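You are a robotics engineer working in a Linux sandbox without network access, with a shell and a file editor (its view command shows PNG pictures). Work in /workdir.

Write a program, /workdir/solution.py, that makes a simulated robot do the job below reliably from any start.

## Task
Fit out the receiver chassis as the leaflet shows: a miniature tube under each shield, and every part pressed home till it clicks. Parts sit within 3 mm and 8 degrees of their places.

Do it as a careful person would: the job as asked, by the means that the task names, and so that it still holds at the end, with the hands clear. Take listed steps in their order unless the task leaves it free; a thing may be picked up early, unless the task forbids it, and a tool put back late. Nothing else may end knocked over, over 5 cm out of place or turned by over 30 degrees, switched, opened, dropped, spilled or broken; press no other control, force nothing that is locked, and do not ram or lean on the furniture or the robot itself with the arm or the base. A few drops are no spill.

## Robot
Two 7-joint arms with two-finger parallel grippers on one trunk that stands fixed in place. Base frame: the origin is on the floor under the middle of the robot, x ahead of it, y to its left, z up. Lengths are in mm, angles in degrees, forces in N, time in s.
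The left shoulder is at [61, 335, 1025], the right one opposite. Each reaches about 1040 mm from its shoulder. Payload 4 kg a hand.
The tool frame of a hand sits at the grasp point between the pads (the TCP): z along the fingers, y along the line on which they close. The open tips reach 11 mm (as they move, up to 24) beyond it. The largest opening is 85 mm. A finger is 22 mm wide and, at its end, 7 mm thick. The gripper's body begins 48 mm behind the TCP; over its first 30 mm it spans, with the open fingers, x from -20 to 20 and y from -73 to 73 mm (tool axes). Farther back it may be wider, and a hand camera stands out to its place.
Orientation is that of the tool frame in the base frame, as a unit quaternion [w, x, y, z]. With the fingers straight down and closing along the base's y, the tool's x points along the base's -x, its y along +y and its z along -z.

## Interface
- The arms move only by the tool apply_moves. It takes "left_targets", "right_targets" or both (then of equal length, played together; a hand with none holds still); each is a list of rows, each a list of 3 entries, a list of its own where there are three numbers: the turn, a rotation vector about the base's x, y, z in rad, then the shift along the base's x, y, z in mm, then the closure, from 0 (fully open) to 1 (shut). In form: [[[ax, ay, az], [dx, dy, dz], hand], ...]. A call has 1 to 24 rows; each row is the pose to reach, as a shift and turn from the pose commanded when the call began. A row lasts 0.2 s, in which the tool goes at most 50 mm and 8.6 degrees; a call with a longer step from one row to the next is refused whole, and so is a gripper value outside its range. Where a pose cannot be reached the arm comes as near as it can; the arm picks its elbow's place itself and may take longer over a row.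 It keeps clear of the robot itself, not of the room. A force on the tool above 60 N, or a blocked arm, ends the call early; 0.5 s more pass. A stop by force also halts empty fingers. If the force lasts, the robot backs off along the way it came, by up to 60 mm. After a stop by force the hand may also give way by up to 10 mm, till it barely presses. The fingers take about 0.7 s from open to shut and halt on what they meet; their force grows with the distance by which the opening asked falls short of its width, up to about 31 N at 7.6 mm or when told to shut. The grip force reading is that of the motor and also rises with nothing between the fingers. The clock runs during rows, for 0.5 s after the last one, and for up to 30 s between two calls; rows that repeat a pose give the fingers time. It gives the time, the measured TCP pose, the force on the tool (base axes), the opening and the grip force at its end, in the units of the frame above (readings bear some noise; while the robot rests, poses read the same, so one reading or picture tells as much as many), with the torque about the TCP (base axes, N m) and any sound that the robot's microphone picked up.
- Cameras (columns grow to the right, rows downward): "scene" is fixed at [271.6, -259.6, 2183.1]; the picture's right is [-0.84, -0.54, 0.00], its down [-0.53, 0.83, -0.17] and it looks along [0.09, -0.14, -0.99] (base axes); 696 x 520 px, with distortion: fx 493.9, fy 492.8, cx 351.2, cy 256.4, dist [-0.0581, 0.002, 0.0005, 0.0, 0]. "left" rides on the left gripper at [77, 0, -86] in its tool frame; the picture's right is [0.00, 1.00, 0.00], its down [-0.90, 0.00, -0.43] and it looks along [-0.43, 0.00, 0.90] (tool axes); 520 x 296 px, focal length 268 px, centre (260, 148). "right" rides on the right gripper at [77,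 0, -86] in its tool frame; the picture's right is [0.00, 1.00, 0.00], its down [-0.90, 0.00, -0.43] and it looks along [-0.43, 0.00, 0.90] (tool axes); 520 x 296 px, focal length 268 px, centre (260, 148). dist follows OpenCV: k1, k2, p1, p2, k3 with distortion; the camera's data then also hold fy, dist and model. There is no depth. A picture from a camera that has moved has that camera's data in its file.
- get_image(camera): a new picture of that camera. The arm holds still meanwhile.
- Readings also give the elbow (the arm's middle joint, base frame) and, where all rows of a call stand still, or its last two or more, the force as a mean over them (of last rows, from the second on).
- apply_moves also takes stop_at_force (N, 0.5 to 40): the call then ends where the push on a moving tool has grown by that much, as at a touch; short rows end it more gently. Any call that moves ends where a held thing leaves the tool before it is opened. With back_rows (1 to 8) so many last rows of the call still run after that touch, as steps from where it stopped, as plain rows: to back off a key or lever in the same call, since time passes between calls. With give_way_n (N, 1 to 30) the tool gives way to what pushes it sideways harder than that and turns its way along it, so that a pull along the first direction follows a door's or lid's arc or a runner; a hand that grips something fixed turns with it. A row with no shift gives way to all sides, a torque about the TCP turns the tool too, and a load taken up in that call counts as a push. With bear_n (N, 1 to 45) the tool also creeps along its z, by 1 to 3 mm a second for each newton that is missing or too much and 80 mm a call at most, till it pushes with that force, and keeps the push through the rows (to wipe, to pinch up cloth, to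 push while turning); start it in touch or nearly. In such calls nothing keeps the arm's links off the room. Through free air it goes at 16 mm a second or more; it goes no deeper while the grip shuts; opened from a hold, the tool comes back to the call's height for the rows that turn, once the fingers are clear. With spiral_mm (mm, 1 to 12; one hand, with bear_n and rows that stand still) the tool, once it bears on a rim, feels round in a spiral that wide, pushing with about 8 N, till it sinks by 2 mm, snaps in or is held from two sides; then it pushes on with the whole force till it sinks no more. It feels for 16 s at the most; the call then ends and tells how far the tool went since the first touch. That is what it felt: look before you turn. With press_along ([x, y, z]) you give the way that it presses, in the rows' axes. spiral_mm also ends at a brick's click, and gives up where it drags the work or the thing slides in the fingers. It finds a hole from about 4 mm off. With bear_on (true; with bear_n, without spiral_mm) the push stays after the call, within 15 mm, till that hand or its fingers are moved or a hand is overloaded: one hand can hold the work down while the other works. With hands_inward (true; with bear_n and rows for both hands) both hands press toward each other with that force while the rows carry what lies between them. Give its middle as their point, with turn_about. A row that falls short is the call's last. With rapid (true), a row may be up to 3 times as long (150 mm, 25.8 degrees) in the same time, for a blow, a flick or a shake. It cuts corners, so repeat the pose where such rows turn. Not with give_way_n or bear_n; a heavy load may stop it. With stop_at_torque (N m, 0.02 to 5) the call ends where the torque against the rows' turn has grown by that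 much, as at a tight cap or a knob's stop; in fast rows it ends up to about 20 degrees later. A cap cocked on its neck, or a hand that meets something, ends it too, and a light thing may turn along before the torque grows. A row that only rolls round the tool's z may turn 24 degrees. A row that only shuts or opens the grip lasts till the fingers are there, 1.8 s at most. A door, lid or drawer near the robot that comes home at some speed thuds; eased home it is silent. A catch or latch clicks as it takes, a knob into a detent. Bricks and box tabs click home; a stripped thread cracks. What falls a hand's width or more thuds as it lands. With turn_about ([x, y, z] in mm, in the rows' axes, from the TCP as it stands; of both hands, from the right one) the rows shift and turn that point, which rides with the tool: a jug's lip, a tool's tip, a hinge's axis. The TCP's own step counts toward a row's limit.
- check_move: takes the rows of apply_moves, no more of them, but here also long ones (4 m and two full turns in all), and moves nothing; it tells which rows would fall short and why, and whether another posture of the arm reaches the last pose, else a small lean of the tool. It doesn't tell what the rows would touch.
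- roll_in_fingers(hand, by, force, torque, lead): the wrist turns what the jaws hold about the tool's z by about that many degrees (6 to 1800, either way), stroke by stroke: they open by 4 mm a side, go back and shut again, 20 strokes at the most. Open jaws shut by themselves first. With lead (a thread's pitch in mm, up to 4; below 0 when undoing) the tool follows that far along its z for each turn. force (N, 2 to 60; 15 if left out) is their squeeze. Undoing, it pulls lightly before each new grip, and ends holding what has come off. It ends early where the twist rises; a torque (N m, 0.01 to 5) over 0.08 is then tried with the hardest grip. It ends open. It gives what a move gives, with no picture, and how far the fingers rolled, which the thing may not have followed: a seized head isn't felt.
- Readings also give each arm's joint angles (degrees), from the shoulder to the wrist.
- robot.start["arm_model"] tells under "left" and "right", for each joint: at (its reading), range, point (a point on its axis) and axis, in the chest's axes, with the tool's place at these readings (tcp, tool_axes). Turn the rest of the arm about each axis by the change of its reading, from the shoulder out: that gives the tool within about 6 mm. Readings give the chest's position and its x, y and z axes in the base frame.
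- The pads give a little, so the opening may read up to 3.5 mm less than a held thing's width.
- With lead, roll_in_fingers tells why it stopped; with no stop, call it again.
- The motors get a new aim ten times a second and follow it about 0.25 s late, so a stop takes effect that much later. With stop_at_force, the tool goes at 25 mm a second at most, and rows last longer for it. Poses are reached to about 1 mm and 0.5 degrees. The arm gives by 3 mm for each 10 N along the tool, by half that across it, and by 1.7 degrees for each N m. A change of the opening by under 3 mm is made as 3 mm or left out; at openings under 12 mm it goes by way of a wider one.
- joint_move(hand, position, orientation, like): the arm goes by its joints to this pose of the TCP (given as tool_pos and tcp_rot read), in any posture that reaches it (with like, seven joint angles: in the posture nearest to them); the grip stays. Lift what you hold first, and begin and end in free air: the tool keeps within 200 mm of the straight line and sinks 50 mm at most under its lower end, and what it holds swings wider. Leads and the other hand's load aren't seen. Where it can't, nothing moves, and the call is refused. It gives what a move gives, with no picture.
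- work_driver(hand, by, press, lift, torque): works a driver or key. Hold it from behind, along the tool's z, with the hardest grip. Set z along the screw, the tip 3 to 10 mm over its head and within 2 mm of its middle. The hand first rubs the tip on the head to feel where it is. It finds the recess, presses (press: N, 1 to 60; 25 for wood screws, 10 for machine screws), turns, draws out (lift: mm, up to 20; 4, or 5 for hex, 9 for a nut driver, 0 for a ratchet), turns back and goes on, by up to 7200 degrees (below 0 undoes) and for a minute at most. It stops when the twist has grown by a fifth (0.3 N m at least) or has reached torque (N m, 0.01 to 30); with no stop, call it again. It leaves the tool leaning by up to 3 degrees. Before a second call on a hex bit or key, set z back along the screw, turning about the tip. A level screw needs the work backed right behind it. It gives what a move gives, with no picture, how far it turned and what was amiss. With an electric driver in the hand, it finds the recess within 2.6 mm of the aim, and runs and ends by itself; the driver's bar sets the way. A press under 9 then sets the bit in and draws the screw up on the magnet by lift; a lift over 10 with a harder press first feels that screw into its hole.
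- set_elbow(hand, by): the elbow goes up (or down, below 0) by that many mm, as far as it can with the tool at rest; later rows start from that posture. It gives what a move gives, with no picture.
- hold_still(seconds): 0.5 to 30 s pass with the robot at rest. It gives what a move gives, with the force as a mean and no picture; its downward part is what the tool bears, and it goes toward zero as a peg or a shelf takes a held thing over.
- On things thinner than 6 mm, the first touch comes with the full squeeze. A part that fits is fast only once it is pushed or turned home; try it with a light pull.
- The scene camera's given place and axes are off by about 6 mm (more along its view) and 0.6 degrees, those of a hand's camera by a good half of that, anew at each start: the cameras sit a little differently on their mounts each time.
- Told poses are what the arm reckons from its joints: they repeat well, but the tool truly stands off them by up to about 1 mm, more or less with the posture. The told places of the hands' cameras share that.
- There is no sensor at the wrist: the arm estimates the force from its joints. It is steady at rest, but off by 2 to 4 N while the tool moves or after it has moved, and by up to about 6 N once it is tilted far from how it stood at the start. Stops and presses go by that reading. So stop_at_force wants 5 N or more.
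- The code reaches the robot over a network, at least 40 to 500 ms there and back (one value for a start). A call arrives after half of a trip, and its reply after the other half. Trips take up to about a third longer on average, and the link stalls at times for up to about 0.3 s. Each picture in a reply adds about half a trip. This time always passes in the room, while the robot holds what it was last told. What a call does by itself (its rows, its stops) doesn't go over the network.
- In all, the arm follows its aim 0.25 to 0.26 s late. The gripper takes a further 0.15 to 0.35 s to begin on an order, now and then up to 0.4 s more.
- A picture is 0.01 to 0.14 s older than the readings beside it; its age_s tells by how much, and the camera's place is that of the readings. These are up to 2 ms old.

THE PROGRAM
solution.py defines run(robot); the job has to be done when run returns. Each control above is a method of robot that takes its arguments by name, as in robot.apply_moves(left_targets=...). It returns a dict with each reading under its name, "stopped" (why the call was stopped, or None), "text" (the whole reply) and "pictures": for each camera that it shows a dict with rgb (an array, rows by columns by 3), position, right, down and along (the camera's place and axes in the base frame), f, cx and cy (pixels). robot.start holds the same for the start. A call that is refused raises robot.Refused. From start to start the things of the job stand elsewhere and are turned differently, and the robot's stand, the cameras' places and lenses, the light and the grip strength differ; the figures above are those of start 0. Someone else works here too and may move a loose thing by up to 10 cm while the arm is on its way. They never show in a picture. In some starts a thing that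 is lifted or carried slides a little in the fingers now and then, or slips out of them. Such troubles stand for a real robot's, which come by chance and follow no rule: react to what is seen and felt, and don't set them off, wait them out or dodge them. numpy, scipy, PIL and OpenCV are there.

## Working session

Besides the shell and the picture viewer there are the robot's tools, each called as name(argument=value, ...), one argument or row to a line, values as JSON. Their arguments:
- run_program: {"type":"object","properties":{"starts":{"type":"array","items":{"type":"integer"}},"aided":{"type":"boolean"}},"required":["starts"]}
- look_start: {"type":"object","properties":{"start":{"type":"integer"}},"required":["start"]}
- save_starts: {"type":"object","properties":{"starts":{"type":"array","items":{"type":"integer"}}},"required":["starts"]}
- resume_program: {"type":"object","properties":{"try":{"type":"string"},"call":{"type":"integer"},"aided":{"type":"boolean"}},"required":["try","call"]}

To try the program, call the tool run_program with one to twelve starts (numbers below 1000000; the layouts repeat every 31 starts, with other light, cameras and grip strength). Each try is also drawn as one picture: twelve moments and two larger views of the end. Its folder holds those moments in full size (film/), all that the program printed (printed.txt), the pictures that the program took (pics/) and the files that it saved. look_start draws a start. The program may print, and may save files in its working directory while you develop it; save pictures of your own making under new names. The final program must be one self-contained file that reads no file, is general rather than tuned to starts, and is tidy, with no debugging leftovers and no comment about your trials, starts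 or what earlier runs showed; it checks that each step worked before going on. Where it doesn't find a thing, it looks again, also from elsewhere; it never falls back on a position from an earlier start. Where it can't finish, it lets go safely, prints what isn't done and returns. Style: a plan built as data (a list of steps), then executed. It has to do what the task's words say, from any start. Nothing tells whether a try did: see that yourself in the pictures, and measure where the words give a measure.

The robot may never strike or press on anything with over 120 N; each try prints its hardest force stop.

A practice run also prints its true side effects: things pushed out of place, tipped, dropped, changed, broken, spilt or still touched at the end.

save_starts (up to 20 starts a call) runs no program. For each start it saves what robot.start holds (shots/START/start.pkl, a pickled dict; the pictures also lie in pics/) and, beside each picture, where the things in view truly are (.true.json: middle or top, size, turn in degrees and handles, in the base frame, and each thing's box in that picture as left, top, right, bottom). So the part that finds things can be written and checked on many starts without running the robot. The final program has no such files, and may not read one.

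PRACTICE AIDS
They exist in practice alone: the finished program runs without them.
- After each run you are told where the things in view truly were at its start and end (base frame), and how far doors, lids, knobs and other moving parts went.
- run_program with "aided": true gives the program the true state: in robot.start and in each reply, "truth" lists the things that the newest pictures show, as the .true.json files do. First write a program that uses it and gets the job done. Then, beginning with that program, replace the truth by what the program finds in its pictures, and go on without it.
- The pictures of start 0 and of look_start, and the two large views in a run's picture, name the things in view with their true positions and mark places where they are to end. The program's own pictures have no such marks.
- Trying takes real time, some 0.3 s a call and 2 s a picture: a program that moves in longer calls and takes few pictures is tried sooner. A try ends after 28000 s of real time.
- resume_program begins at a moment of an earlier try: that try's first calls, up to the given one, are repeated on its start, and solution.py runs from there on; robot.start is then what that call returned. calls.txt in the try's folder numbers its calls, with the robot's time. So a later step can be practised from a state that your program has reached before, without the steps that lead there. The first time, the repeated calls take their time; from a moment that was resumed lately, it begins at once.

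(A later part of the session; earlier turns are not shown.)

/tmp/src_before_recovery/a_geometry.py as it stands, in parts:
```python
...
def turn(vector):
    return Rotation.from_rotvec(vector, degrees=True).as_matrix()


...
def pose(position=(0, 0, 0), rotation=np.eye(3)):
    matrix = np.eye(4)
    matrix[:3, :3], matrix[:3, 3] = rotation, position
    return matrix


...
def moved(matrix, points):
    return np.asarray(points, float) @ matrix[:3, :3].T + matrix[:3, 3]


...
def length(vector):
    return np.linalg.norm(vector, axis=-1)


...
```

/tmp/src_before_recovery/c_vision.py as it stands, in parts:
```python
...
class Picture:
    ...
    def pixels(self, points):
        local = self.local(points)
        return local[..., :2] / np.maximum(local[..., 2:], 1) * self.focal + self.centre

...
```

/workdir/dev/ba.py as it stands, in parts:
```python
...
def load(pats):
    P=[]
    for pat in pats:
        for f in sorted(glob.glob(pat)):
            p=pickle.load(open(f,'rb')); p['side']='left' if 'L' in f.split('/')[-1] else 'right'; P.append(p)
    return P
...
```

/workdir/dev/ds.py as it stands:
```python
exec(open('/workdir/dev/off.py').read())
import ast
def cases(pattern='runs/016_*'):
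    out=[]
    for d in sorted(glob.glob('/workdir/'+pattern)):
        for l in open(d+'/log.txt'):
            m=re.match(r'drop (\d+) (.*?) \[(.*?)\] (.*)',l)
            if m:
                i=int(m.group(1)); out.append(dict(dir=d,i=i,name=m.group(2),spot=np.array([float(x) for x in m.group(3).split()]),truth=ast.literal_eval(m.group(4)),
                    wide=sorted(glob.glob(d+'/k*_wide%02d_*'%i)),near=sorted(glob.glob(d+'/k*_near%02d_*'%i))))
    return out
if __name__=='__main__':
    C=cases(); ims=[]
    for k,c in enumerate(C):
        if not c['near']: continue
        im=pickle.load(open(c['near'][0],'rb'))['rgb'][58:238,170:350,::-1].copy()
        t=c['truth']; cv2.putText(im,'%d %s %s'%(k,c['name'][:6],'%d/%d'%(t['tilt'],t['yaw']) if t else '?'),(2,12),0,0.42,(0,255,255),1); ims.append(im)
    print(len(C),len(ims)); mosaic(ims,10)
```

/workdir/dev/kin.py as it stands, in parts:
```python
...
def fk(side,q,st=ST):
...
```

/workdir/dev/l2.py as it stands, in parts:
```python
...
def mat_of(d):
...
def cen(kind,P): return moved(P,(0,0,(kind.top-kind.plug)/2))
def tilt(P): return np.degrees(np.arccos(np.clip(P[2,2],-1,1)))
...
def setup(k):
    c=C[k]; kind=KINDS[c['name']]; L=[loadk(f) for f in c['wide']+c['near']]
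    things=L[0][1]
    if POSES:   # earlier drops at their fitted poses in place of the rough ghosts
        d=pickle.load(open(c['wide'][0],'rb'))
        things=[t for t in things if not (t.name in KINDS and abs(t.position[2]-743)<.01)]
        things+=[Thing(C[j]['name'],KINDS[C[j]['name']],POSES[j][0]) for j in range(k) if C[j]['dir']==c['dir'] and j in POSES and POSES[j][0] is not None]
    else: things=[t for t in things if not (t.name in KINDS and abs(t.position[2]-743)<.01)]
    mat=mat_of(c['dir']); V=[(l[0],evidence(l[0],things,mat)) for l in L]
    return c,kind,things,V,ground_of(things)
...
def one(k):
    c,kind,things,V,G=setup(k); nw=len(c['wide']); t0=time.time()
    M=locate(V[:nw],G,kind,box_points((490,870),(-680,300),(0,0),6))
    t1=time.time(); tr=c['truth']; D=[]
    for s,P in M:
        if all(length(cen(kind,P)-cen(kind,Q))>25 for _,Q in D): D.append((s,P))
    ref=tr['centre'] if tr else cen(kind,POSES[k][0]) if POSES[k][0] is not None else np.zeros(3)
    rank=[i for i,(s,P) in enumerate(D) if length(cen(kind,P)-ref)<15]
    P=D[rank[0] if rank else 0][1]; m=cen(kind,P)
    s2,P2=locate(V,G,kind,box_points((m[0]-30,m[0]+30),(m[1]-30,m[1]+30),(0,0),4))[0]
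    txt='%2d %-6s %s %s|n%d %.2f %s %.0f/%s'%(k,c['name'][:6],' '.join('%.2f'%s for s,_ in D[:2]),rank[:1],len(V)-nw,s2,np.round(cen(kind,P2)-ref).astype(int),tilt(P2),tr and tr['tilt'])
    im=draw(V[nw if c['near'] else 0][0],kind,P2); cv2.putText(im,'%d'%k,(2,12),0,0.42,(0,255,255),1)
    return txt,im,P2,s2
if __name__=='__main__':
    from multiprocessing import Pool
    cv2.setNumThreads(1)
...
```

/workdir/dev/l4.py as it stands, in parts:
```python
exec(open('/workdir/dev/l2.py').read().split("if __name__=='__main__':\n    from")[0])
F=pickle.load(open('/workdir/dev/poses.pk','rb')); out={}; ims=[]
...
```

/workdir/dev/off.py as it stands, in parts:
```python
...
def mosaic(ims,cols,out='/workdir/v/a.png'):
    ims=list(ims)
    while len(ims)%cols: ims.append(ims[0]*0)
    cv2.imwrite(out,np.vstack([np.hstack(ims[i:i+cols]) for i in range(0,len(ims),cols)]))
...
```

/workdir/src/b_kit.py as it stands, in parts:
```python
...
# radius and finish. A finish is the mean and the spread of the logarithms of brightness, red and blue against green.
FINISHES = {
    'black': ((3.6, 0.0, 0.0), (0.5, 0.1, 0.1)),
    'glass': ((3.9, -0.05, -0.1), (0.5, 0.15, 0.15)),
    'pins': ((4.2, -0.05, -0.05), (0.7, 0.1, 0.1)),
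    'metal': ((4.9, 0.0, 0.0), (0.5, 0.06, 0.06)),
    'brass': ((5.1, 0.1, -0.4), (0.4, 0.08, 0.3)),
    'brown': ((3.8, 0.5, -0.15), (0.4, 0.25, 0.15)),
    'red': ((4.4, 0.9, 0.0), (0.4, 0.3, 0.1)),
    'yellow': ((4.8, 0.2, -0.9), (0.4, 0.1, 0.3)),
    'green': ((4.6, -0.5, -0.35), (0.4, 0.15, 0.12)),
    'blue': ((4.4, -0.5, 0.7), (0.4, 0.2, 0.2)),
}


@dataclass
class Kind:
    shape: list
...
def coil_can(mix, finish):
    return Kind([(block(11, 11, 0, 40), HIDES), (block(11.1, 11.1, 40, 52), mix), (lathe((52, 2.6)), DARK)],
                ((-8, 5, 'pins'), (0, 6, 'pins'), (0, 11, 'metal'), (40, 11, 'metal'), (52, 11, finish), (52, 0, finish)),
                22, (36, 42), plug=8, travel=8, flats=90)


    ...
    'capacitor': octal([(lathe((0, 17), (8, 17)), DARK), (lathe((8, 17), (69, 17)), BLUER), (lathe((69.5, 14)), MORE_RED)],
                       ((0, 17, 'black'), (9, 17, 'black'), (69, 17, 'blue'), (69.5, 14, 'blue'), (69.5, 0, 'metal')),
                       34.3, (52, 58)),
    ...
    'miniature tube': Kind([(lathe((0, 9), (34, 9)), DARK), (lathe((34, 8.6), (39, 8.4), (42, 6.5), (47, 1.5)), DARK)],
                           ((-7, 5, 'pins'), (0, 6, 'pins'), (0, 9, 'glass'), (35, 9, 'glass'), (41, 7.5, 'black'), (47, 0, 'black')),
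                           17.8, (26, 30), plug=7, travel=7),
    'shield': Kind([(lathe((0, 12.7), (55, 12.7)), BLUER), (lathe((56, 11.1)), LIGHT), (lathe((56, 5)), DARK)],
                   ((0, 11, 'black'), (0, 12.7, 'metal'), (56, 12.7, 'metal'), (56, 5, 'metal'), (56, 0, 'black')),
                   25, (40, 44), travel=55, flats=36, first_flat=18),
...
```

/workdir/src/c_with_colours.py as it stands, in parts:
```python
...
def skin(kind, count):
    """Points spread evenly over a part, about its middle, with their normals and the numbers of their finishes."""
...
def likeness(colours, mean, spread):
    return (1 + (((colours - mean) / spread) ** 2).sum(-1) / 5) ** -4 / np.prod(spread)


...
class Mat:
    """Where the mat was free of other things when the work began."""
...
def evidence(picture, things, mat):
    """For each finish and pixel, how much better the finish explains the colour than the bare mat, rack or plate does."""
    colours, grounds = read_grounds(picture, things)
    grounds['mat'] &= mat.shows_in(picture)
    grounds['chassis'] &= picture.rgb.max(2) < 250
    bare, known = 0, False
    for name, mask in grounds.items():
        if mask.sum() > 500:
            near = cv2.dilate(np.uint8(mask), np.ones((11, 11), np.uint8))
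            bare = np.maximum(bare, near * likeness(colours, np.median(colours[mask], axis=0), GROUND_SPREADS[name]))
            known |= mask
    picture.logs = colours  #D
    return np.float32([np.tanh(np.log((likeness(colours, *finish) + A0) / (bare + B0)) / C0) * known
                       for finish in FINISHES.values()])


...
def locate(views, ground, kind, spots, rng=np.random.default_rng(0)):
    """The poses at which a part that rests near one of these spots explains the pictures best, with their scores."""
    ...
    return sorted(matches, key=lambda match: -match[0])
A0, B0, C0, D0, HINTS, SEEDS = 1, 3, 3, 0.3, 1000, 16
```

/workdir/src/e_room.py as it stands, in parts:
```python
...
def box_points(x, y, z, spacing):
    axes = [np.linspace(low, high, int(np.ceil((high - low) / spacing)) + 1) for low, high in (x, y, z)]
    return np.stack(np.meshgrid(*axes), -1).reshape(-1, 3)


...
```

View /workdir/v/a.png

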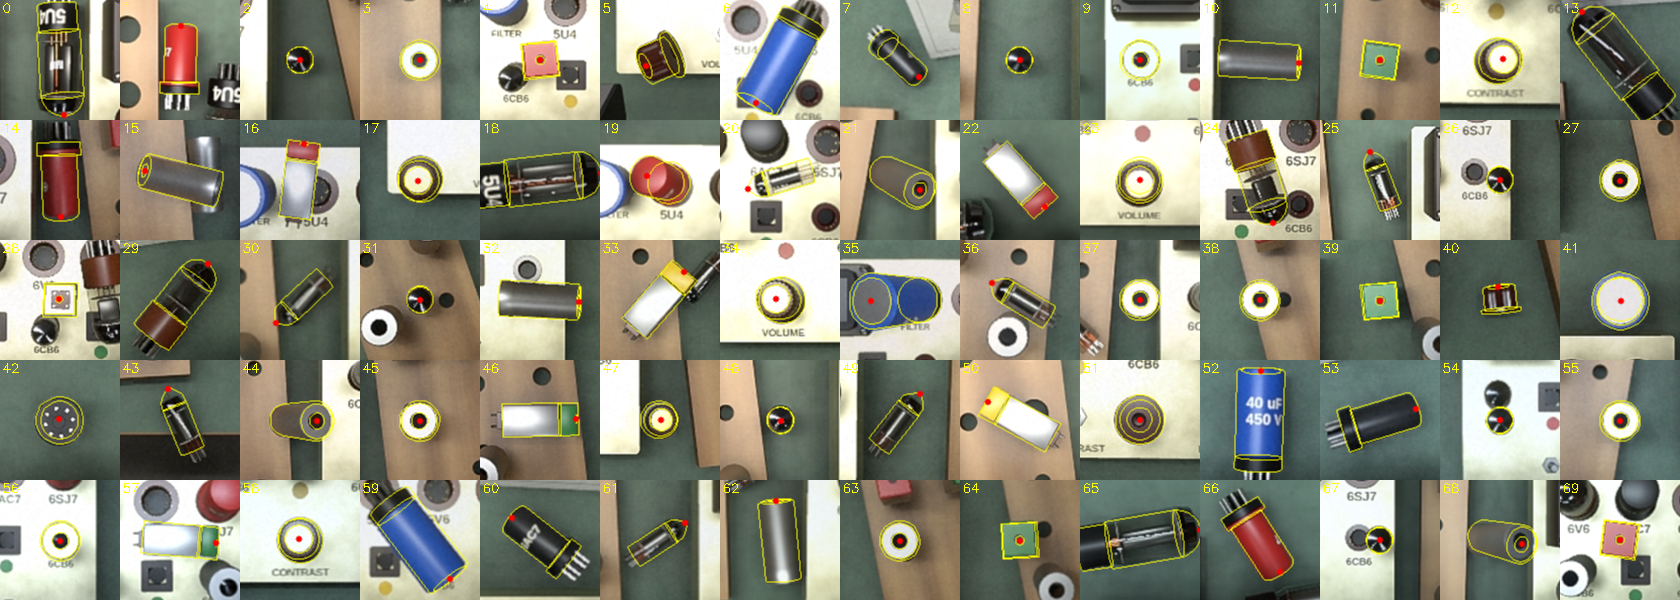

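```bash
cd /workdir && python3 - <<'E'
s=open('src/b_kit.py').read()
a=s.index('FINISHES = {'); b=s.index('@dataclass\nclass Kind')
s=s[:a]+'''FINISHES = {
    'black': ((3.5, -0.01, -0.04), (0.45, 0.08, 0.1)),
    'glass': ((4.1, 0.0, -0.09), (0.5, 0.07, 0.07)),
    'pins': ((4.45, 0.0, -0.04), (0.6, 0.06, 0.06)),
    'metal': ((4.55, 0.02, -0.04), (0.45, 0.06, 0.08)),
    'bright': ((5.15, -0.01, 0.02), (0.45, 0.03, 0.04)),
    'brass': ((5.2, 0.04, -0.25), (0.4, 0.07, 0.2)),
    'brown': ((3.8, 0.38, -0.2), (0.5, 0.2, 0.15)),
    'red': ((4.4, 0.85, -0.02), (0.5, 0.3, 0.07)),
    'yellow': ((4.9, 0.1, -0.75), (0.4, 0.07, 0.25)),
    'green': ((4.6, -0.45, -0.35), (0.4, 0.13, 0.14)),
    'blue': ((4.45, -0.42, 0.6), (0.4, 0.2, 0.16)),
}


'''+s[b:]
s=s.replace("(69.5, 0, 'metal')","(69.5, 0, 'bright')")
s=s.replace("((-7, 5, 'pins'), (0, 6, 'pins'), (0, 9, 'glass'), (35, 9, 'glass'), (41, 7.5, 'black'), (47, 0, 'black'))",
"((-7, 5, 'pins'), (0, 5.5, 'pins'), (34, 6.5, 'glass'), (34, 8.6, 'black'), (40, 7.5, 'black'), (44, 0, 'black'))")
s=s.replace("((0, 11, 'black'), (0, 12.7, 'metal'), (56, 12.7, 'metal'), (56, 5, 'metal'), (56, 0, 'black'))",
"((0, 11, 'black'), (0, 12.7, 'metal'), (56, 12.7, 'metal'), (56, 5, 'bright'), (56, 0, 'black'))")
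s=s.replace("(0, 11, 'metal'), (40, 11, 'metal')","(0, 11, 'bright'), (40, 11, 'metal')")
open('src/b_kit.py','w').write(s)
s=open('src/c_with_colours.py').read()
s=s.replace("    return (1 + (((colours - mean) / spread) ** 2).sum(-1) / 5) ** -4 / np.prod(spread)","    return 1 / (1 + ((((colours - mean) / spread) ** 2).sum(-1) / A0) ** 2)")
s=s.replace("""    return np.float32([np.tanh(np.log((likeness(colours, *finish) + A0) / (bare + B0)) / C0) * known
                       for finish in FINISHES.values()])""","""    own = np.array([likeness(colours, *finish) for finish in FINISHES.values()])
    return np.float32((own - bare - B0 * (1 - own) * (1 - bare)) * known)""")
s=s.replace("A0, B0, C0, D0, HINTS, SEEDS = 1, 3, 3, 0.3, 1000, 16","A0, B0, C0, D0, HINTS, SEEDS = 7, 0.3, 3, 0.3, 1000, 16")
open('src/c_with_colours.py','w').write(s)
s=open('dev/l2.py').read()
s=s.replace("mat=mat_of(c['dir']);","""mf=c['dir']+'/mat.pk'
    if not os.path.exists(mf): pickle.dump(mat_of(c['dir']).free,open(mf,'wb'))
    mat=Mat([],[],740); mat.free=pickle.load(open(mf,'rb'));""")
s=s.replace("    txt='%2d %-6s %s %s|n%d %.2f %s %.0f/%s'%(k,c['name'][:6],' '.join('%.2f'%s for s,_ in D[:2]),rank[:1],len(V)-nw,s2,np.round(cen(kind,P2)-ref).astype(int),tilt(P2),tr and tr['tilt'])",
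"""    ang=np.degrees(np.arccos(np.clip(P2[:3,2]@POSES[k][0][:3,2],-1,1))) if POSES[k][0] is not None else -1
    txt='%2d %-6s %s %s|n%d %.2f d%.0f a%.0f t%s'%(k,c['name'][:6],' '.join('%.2f'%s for s,_ in D[:2]),rank[:1],len(V)-nw,s2,length(cen(kind,P2)-ref),ang,tr and tr['tilt'])
    txt+=' ' if length(cen(kind,P2)-ref)<5 and ang<12 else ' ***'""")
s=s.replace("'%-62s'","'%-58s'")
open('dev/l2.py','w').write(s)
E
export OMP_NUM_THREADS=1 OPENBLAS_NUM_THREADS=1; time python3 dev/l2.py one
```

```text
 0 tall t 0.55 0.48 [0]|n3 0.57 d2 a3 t90                  1 red tu 0.73 [0]|n2 0.80 d1 a1 t94                      
 2 miniat 0.35 0.26 [0]|n4 0.43 d5 a12 t0 ***              3 shield 0.28 0.16 [1]|n4 0.13 d77 a70 t0 ***            
 4 red ca 0.19 0.18 [0]|n4 0.32 d0 a3 t0                   5 knob   0.60 [0]|n4 0.68 d0 a4 tNone                    
 6 capaci 0.57 0.40 [0]|n4 0.58 d4 a2 t91                  7 black  0.65 0.37 [0]|n0 0.64 d1 a6 t94                 
 8 miniat 0.48 [0]|n4 0.51 d1 a2 t0                        9 shield 0.03 0.02 []|n3 0.02 d168 a88 t0 ***            
10 shield 0.68 0.49 [0]|n4 0.72 d1 a180 t90 ***           11 green  0.15 0.07 [0]|n1 0.19 d2 a4 t0                  
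12 knob   0.54 []|n4 0.51 d141 a2 tNone ***               13 tall t 0.65 [0]|n1 0.61 d3 a3 t90                      
14 red tu 0.54 [0]|n4 0.59 d2 a4 t94                      15 shield 0.60 []|n3 0.65 d29 a71 t105 ***                
16 red ca 0.37 0.20 [1]|n3 0.16 d2 a12 t90 ***            17 knob   0.38 0.24 [0]|n4 0.42 d0 a2 tNone               
18 tall t 0.59 [0]|n3 0.57 d3 a1 t90                      19 red tu 0.15 0.09 [0]|n3 0.27 d3 a7 t18                 
20 miniat 0.18 0.14 [1]|n4 0.19 d1 a2 t90                 21 shield 0.51 [0]|n3 0.57 d4 a3 t29                      
22 red ca 0.59 0.12 [0]|n1 0.61 d3 a9 t90                 23 knob   0.21 [0]|n4 0.35 d2 a7 tNone                    
24 short  0.39 0.22 [0]|n4 0.32 d2 a0 t97                 25 miniat 0.64 0.50 [1]|n3 0.57 d4 a14 t90 ***            
26 miniat 0.74 []|n4 0.55 d170 a110 t0 ***                27 shield 0.44 0.29 [1]|n4 0.32 d3 a5 t0                  
28 yellow 0.47 []|n1 0.46 d132 a113 t180 ***              29 short  0.60 0.27 [0]|n1 0.59 d1 a0 t93                 
30 miniat 0.55 [0]|n4 0.67 d2 a8 t90                      31 miniat 0.57 0.54 []|n1 0.43 d189 a70 t0 ***            
32 shield 0.49 [0]|n4 0.46 d1 a3 t90                      33 yellow 0.38 0.14 [0]|n4 0.36 d1 a4 t90                 
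34 knob   0.39 0.17 []|n1 0.43 d111 a18 tNone ***         35 capaci 0.17 0.13 [0]|n3 0.20 d3 a4 t29                 
36 miniat 0.34 0.32 [1]|n3 0.29 d1 a4 t90                 37 shield 0.34 0.25 [0]|n4 0.36 d3 a9 t0                  
38 shield 0.20 0.02 [0]|n4 0.14 d2 a3 t0                  39 green  0.30 0.12 [0]|n4 0.26 d6 a14 t0 ***             
40 knob   0.57 [0]|n1 0.56 d0 a1 tNone                    41 capaci 0.50 0.03 [0]|n3 0.48 d1 a0 t0                  
42 black  0.47 0.04 [0]|n1 0.47 d2 a7 t180                43 miniat 0.23 0.21 [1]|n3 0.29 d12 a50 t89 ***           
44 shield 0.27 0.22 []|n4 0.28 d25 a101 t23 ***           45 shield 0.12 0.01 [0]|n4 0.05 d3 a3 t0                  
46 green  0.42 0.00 [0]|n1 0.46 d2 a6 t90                 47 knob   0.49 [0]|n1 0.60 d1 a4 tNone                    
48 miniat 0.34 0.22 []|n4 0.50 d6 a12 t0 ***              49 miniat 0.58 0.35 [0]|n4 0.62 d6 a21 t90 ***            
50 yellow 0.37 0.08 [0]|n3 0.32 d3 a4 t90                 51 knob   0.49 [0]|n4 0.58 d2 a10 tNone                   
52 capaci 0.72 0.11 [0]|n1 0.72 d1 a1 t90                 53 black  0.67 0.21 [0]|n1 0.72 d1 a1 t94                 
54 miniat 0.29 0.24 [0]|n4 0.29 d4 a6 t0                  55 shield 0.66 0.57 [3]|n4 0.12 d2 a2 t0                  
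56 shield 0.12 0.10 []|n1 0.12 d153 a80 t0 ***            57 green  0.15 0.14 [1]|n4 0.20 d1 a4 t90                 
58 knob   0.51 []|n4 0.46 d70 a6 tNone ***                59 capaci 0.62 [0]|n4 0.61 d2 a1 t87                      
60 black  0.68 0.60 [0]|n3 0.69 d1 a1 t94                 61 miniat 0.83 0.63 []|n3 0.73 d113 a164 t90 ***          
62 shield 0.55 0.50 [0]|n4 0.72 d2 a178 t90 ***           63 shield 0.38 0.36 []|n4 0.21 d407 a149 t0 ***           
64 green  0.35 0.30 []|n1 0.29 d382 a73 t0 ***            65 tall t 0.61 [0]|n2 0.60 d2 a1 t90                      
66 red tu 0.65 [0]|n1 0.71 d1 a6 t94                      67 miniat 0.61 0.49 []|n4 0.37 d294 a88 t0 ***            
68 shield 0.46 0.33 [0]|n3 0.54 d5 a4 t30 ***             69 red ca 0.32 0.26 [0]|n4 0.34 d2 a4 t0                  
70 knob   0.47 0.22 []|n4 0.47 d975 a-1 tNone ***         
real	1m34.376s
user	3m5.227s
sys	0m1.547s
```

```bash
cd /workdir && cat > dev/l7.py <<'E'
exec(open('/workdir/dev/l2.py').read().split("if __name__=='__main__':\n    from")[0])
ims=[]
for k in map(int,sys.argv[1:]):
    c,kind,things,V,G=setup(k); nw=len(c['wide'])
    M=locate(V[:nw],G,kind,box_points((490,870),(-680,300),(0,0),6))
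    P=M[0][1]; best=min(range(nw),key=lambda i:length(V[i][0].pixels(P[:3,3])-V[i][0].centre)); pic,E=V[best]
    fs=np.unique(skin(kind,100)[2]); e=E[fs].max(0)
    im=np.uint8(pic.rgb[:,:,::-1]).copy()
    for Q,col in ((P,(0,255,255)),(POSES[k][0],(0,255,0))):
        if Q is not None:
            for pts,_ in kind.shape: cv2.polylines(im,[cv2.convexHull(np.int32(pic.pixels(moved(Q,pts))))],True,col,1)
    cv2.putText(im,'%d %s %.2f'%(k,c['name'],M[0][0]),(2,12),0,0.5,(0,255,255),1)
    ims+=[im,np.uint8(np.dstack([128-120*e,128-60*abs(e),128+120*e]))]
mosaic(ims,4)
E
python3 dev/l7.py 3 12 26 28 31 55 61 63 64 67
```

```text
(no output)
```

View /workdir/v/a.png

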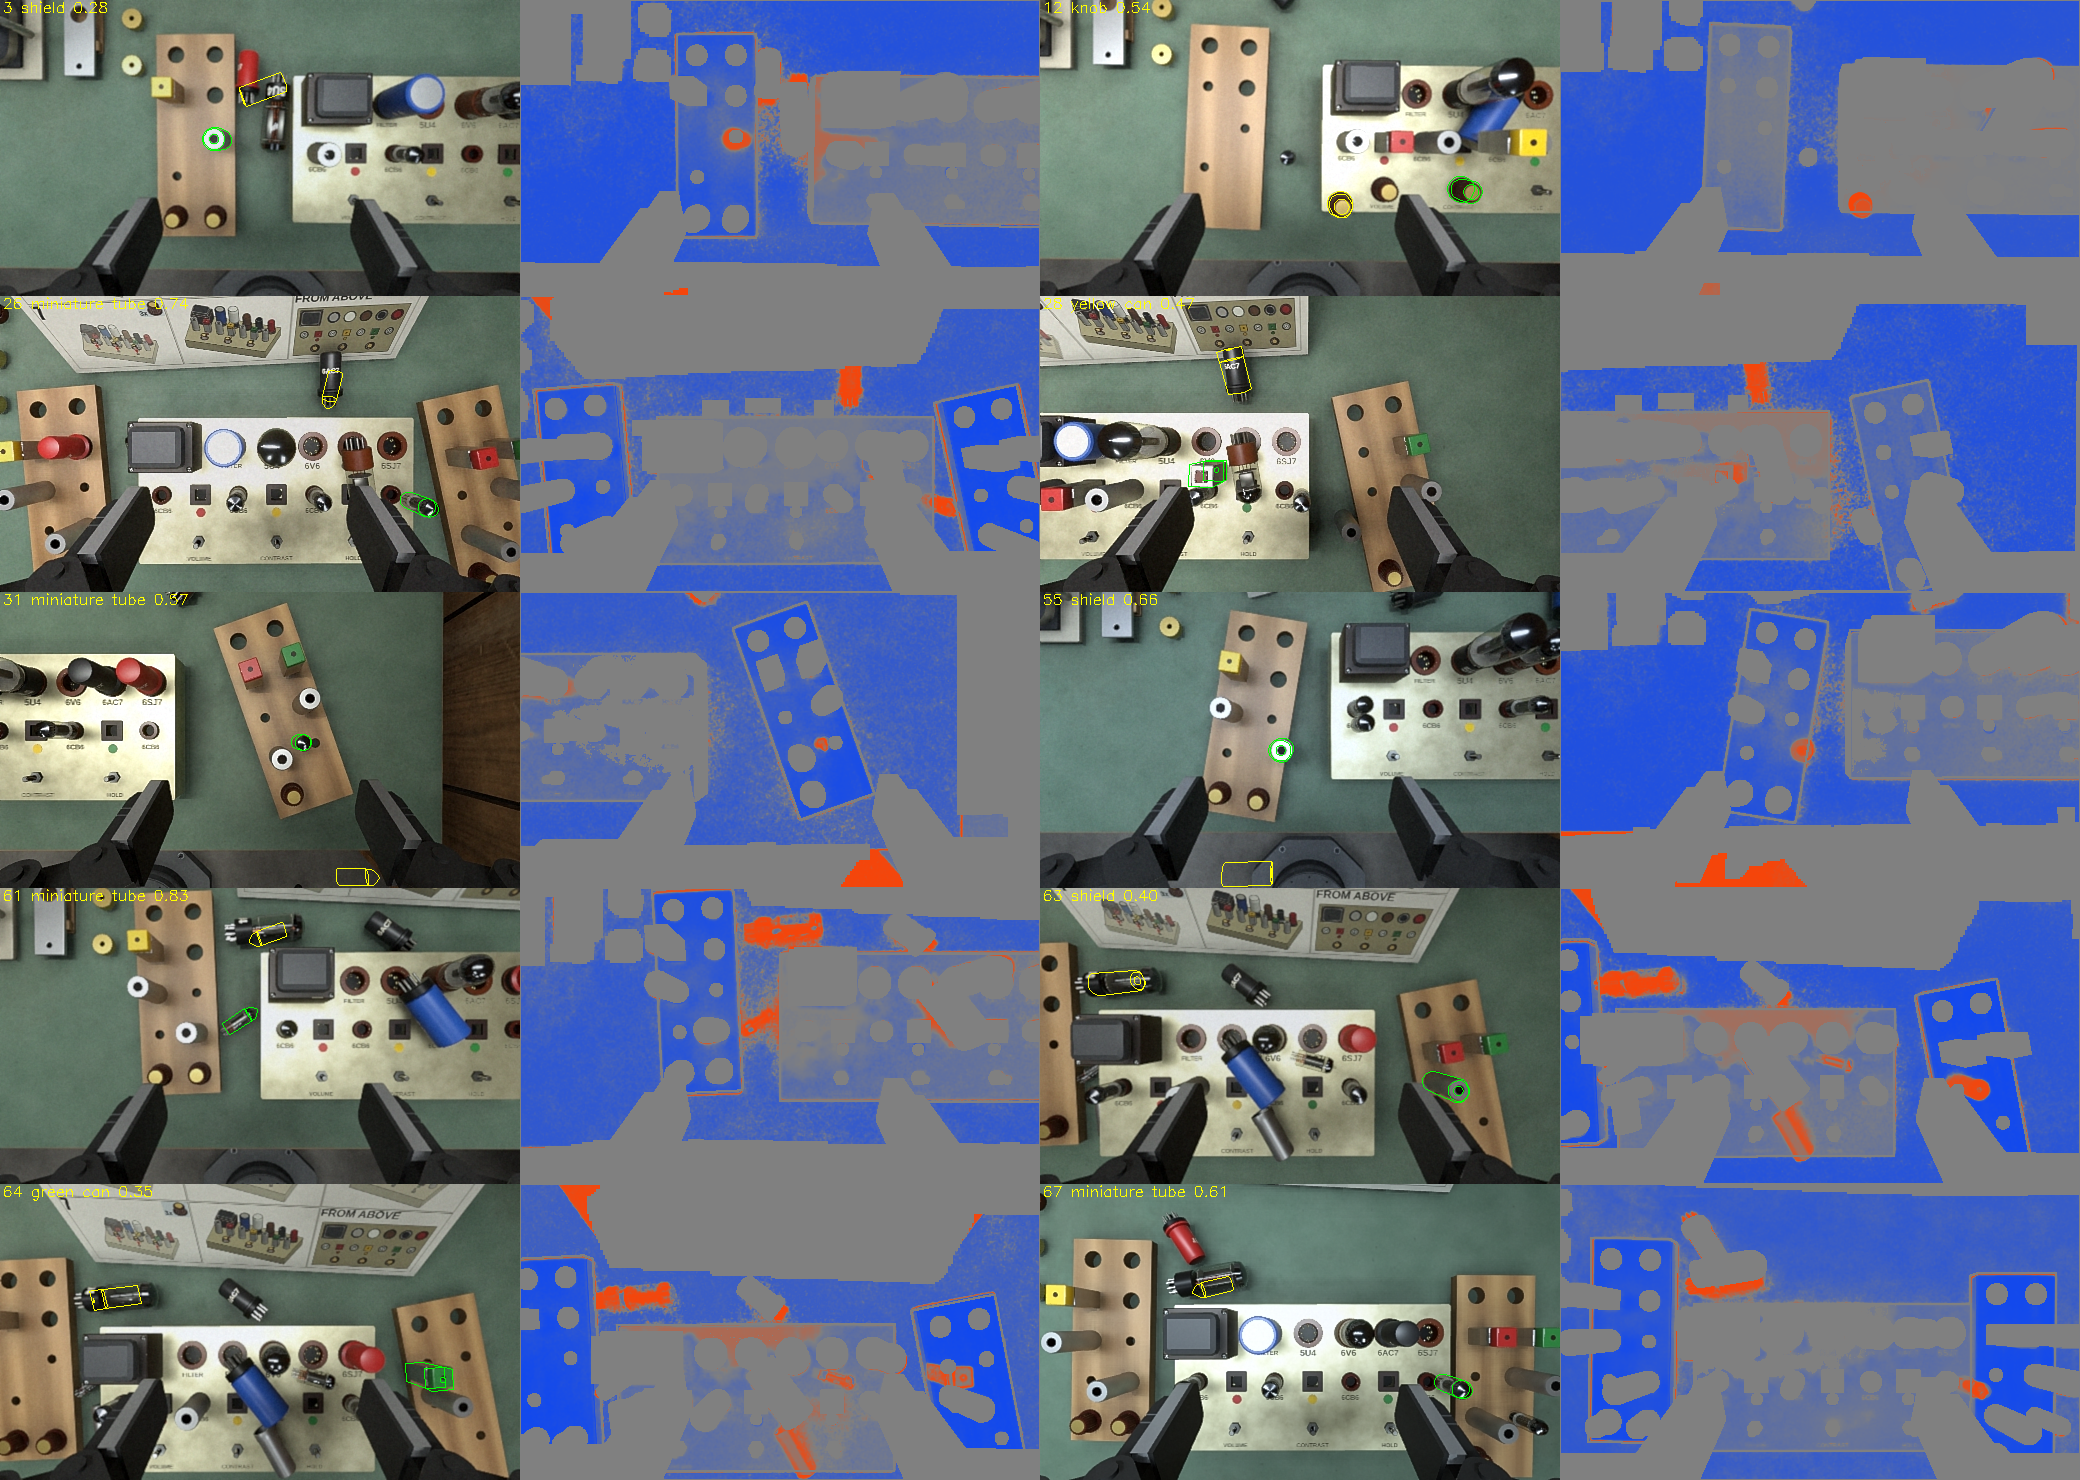

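```bash
cd /workdir && cat > dev/t13.py <<'E'
exec(open('/workdir/dev/kin.py').read().split("if __name__")[0])
exec(open('/workdir/src/a_geometry.py').read())
np.set_printoptions(precision=1,suppress=True)
def posture(shoulder,tool):
    U,F,H=420.8,314.5,309.5
    w=tool[:3,3]-H*tool[:3,2]-shoulder; s=length(w)
    swing=np.degrees(np.arctan2(w[1],w[0]))
    lift=np.degrees(np.arccos(w[2]/s)-np.arccos((U*U+s*s-F*F)/(2*U*s)))
    elbow=np.degrees(np.arccos((s*s-U*U-F*F)/(2*U*F)))
    a,b,c=Rotation.from_matrix((turn((0,0,swing))@turn((0,lift+elbow,0))).T@tool[:3,:3]@turn((0,0,180))).as_euler('ZYZ',degrees=True)
    return np.array([swing,lift,0,elbow,-a,b,-c])
for side,sg in (('left',1),('right',-1)):
    for q in ([0,18,0,100,0,36,0],[20,40,0,70,30,50,-60],[-30,50,0,60,-100,40,120]):
        p,R,_=fk(side,q); print(side,q,posture(np.array([61,335*sg,1025]),pose(p,R)))
E
python3 dev/t13.py; python3 - <<'E'
import pickle
s=pickle.load(open('/workdir/shots/0/start.pkl','rb')); print(s.keys()); print(s['arm_model']['left']['axis'])
E
grep -h "left the tool" -B3 -A6 /workdir/runs/015_start65/calls.log | cut -c1-220
```

```text
left [0, 18, 0, 100, 0, 36, 0] [ -0.9  17.9   0.  100.2  -0.7  35.9   1.4]
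left [20, 40, 0, 70, 30, 50, -60] [-20.6  40.1   0.   69.9 -30.2  50.3  60.7]
left [-30, 50, 0, 60, -100, 40, 120] [  29.6   49.5    0.    61.   100.8   39.7 -120.9]
right [0, 18, 0, 100, 0, 36, 0] [  0.9  17.9   0.  100.2   0.7  35.9  -1.3]
right [20, 40, 0, 70, 30, 50, -60] [ 20.7  40.1   0.   69.9  30.2  50.3 -60.7]
right [-30, 50, 0, 60, -100, 40, 120] [ -29.6   49.5    0.    61.  -100.9   39.7  120.9]
dict_keys(['stopped', 'text', 'time', 'left_tool_pos', 'left_tcp_rot', 'left_wrist_force', 'left_ft_torque', 'left_opening', 'left_grip_force', 'left_joint angles', 'left_elbow', 'right_tool_pos', 'right_tcp_rot', 'right_wrist_force', 'right_ft_torque', 'right_opening', 'right_grip_force', 'right_joint angles', 'right_elbow', 'chest position', 'chest axes', 'pictures', 'arm_model'])
[[0.0, 0.0, -1.0], [0.1411, 0.99, 0.0], [0.2811, -0.0401, 0.9588], [0.5032, 0.8569, -0.1117], [0.8298, -0.5152, -0.2145], [0.5275, 0.8495, 0.0], [0.0, 0.0001, -1.0]]
#   gripped 24.3
r t=366.7 n=1 {} p=[602.3  62.6 815.2] op=24.3 gf=43.9 F=[-0.1 -0.8 -1. ] None None
      T tube shield c=[605.  64. 789.] tilt=0 yaw=-86.0 rel=[-1.5 -0.3 26.3]
r t=368.7 n=7 {} p=[631.6   5.1 917.8] op=0.0 gf=34.5 F=[ 0.3 -0.1  0.4] stopped in row 5 (right hand): the held thing left the tool; the commanded pose is now the measured one thud
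      T tube shield c=[630.  86. 767.] tilt=90 yaw=-50.0 rel=[ -1.1 -76.7 153. ]
      T tube shield c=[657. 120. 783.] tilt=0 yaw=-82.0 rel=[ 38.1 -99.6 143.7]
# FAIL the right arm stopped: stopped in row 5 (right hand): the held thing left the tool; the commanded pose is now the measured one
r t=372.4 n=1 {} p=[631.6   5.3 917.9] op=32.7 gf=0.2 F=[ 0.2 -0.2  0.5] None None
r t=373.9 n=2 {} p=[631.2   5.2 960.5] op=32.7 gf=0.0 F=[ 0.8 -0.6 -0.8] None None
r t=375.5 n=4 {} p=[ 647.6 -101.3  996.1] op=85.1 gf=0.1 F=[ 1.  -0.9  0. ] None None
r t=378.2 n=5 {} p=[ 648.8 -301.1  997.5] op=85.1 gf=0.2 F=[-0.1 -1.3  0.2] None None
r t=383.7 n=16 {} p=[648.8 116.5 875.3] op=52.1 gf=0.1 F=[ 0.2 -1.   0.9] None None
# take shield right
```

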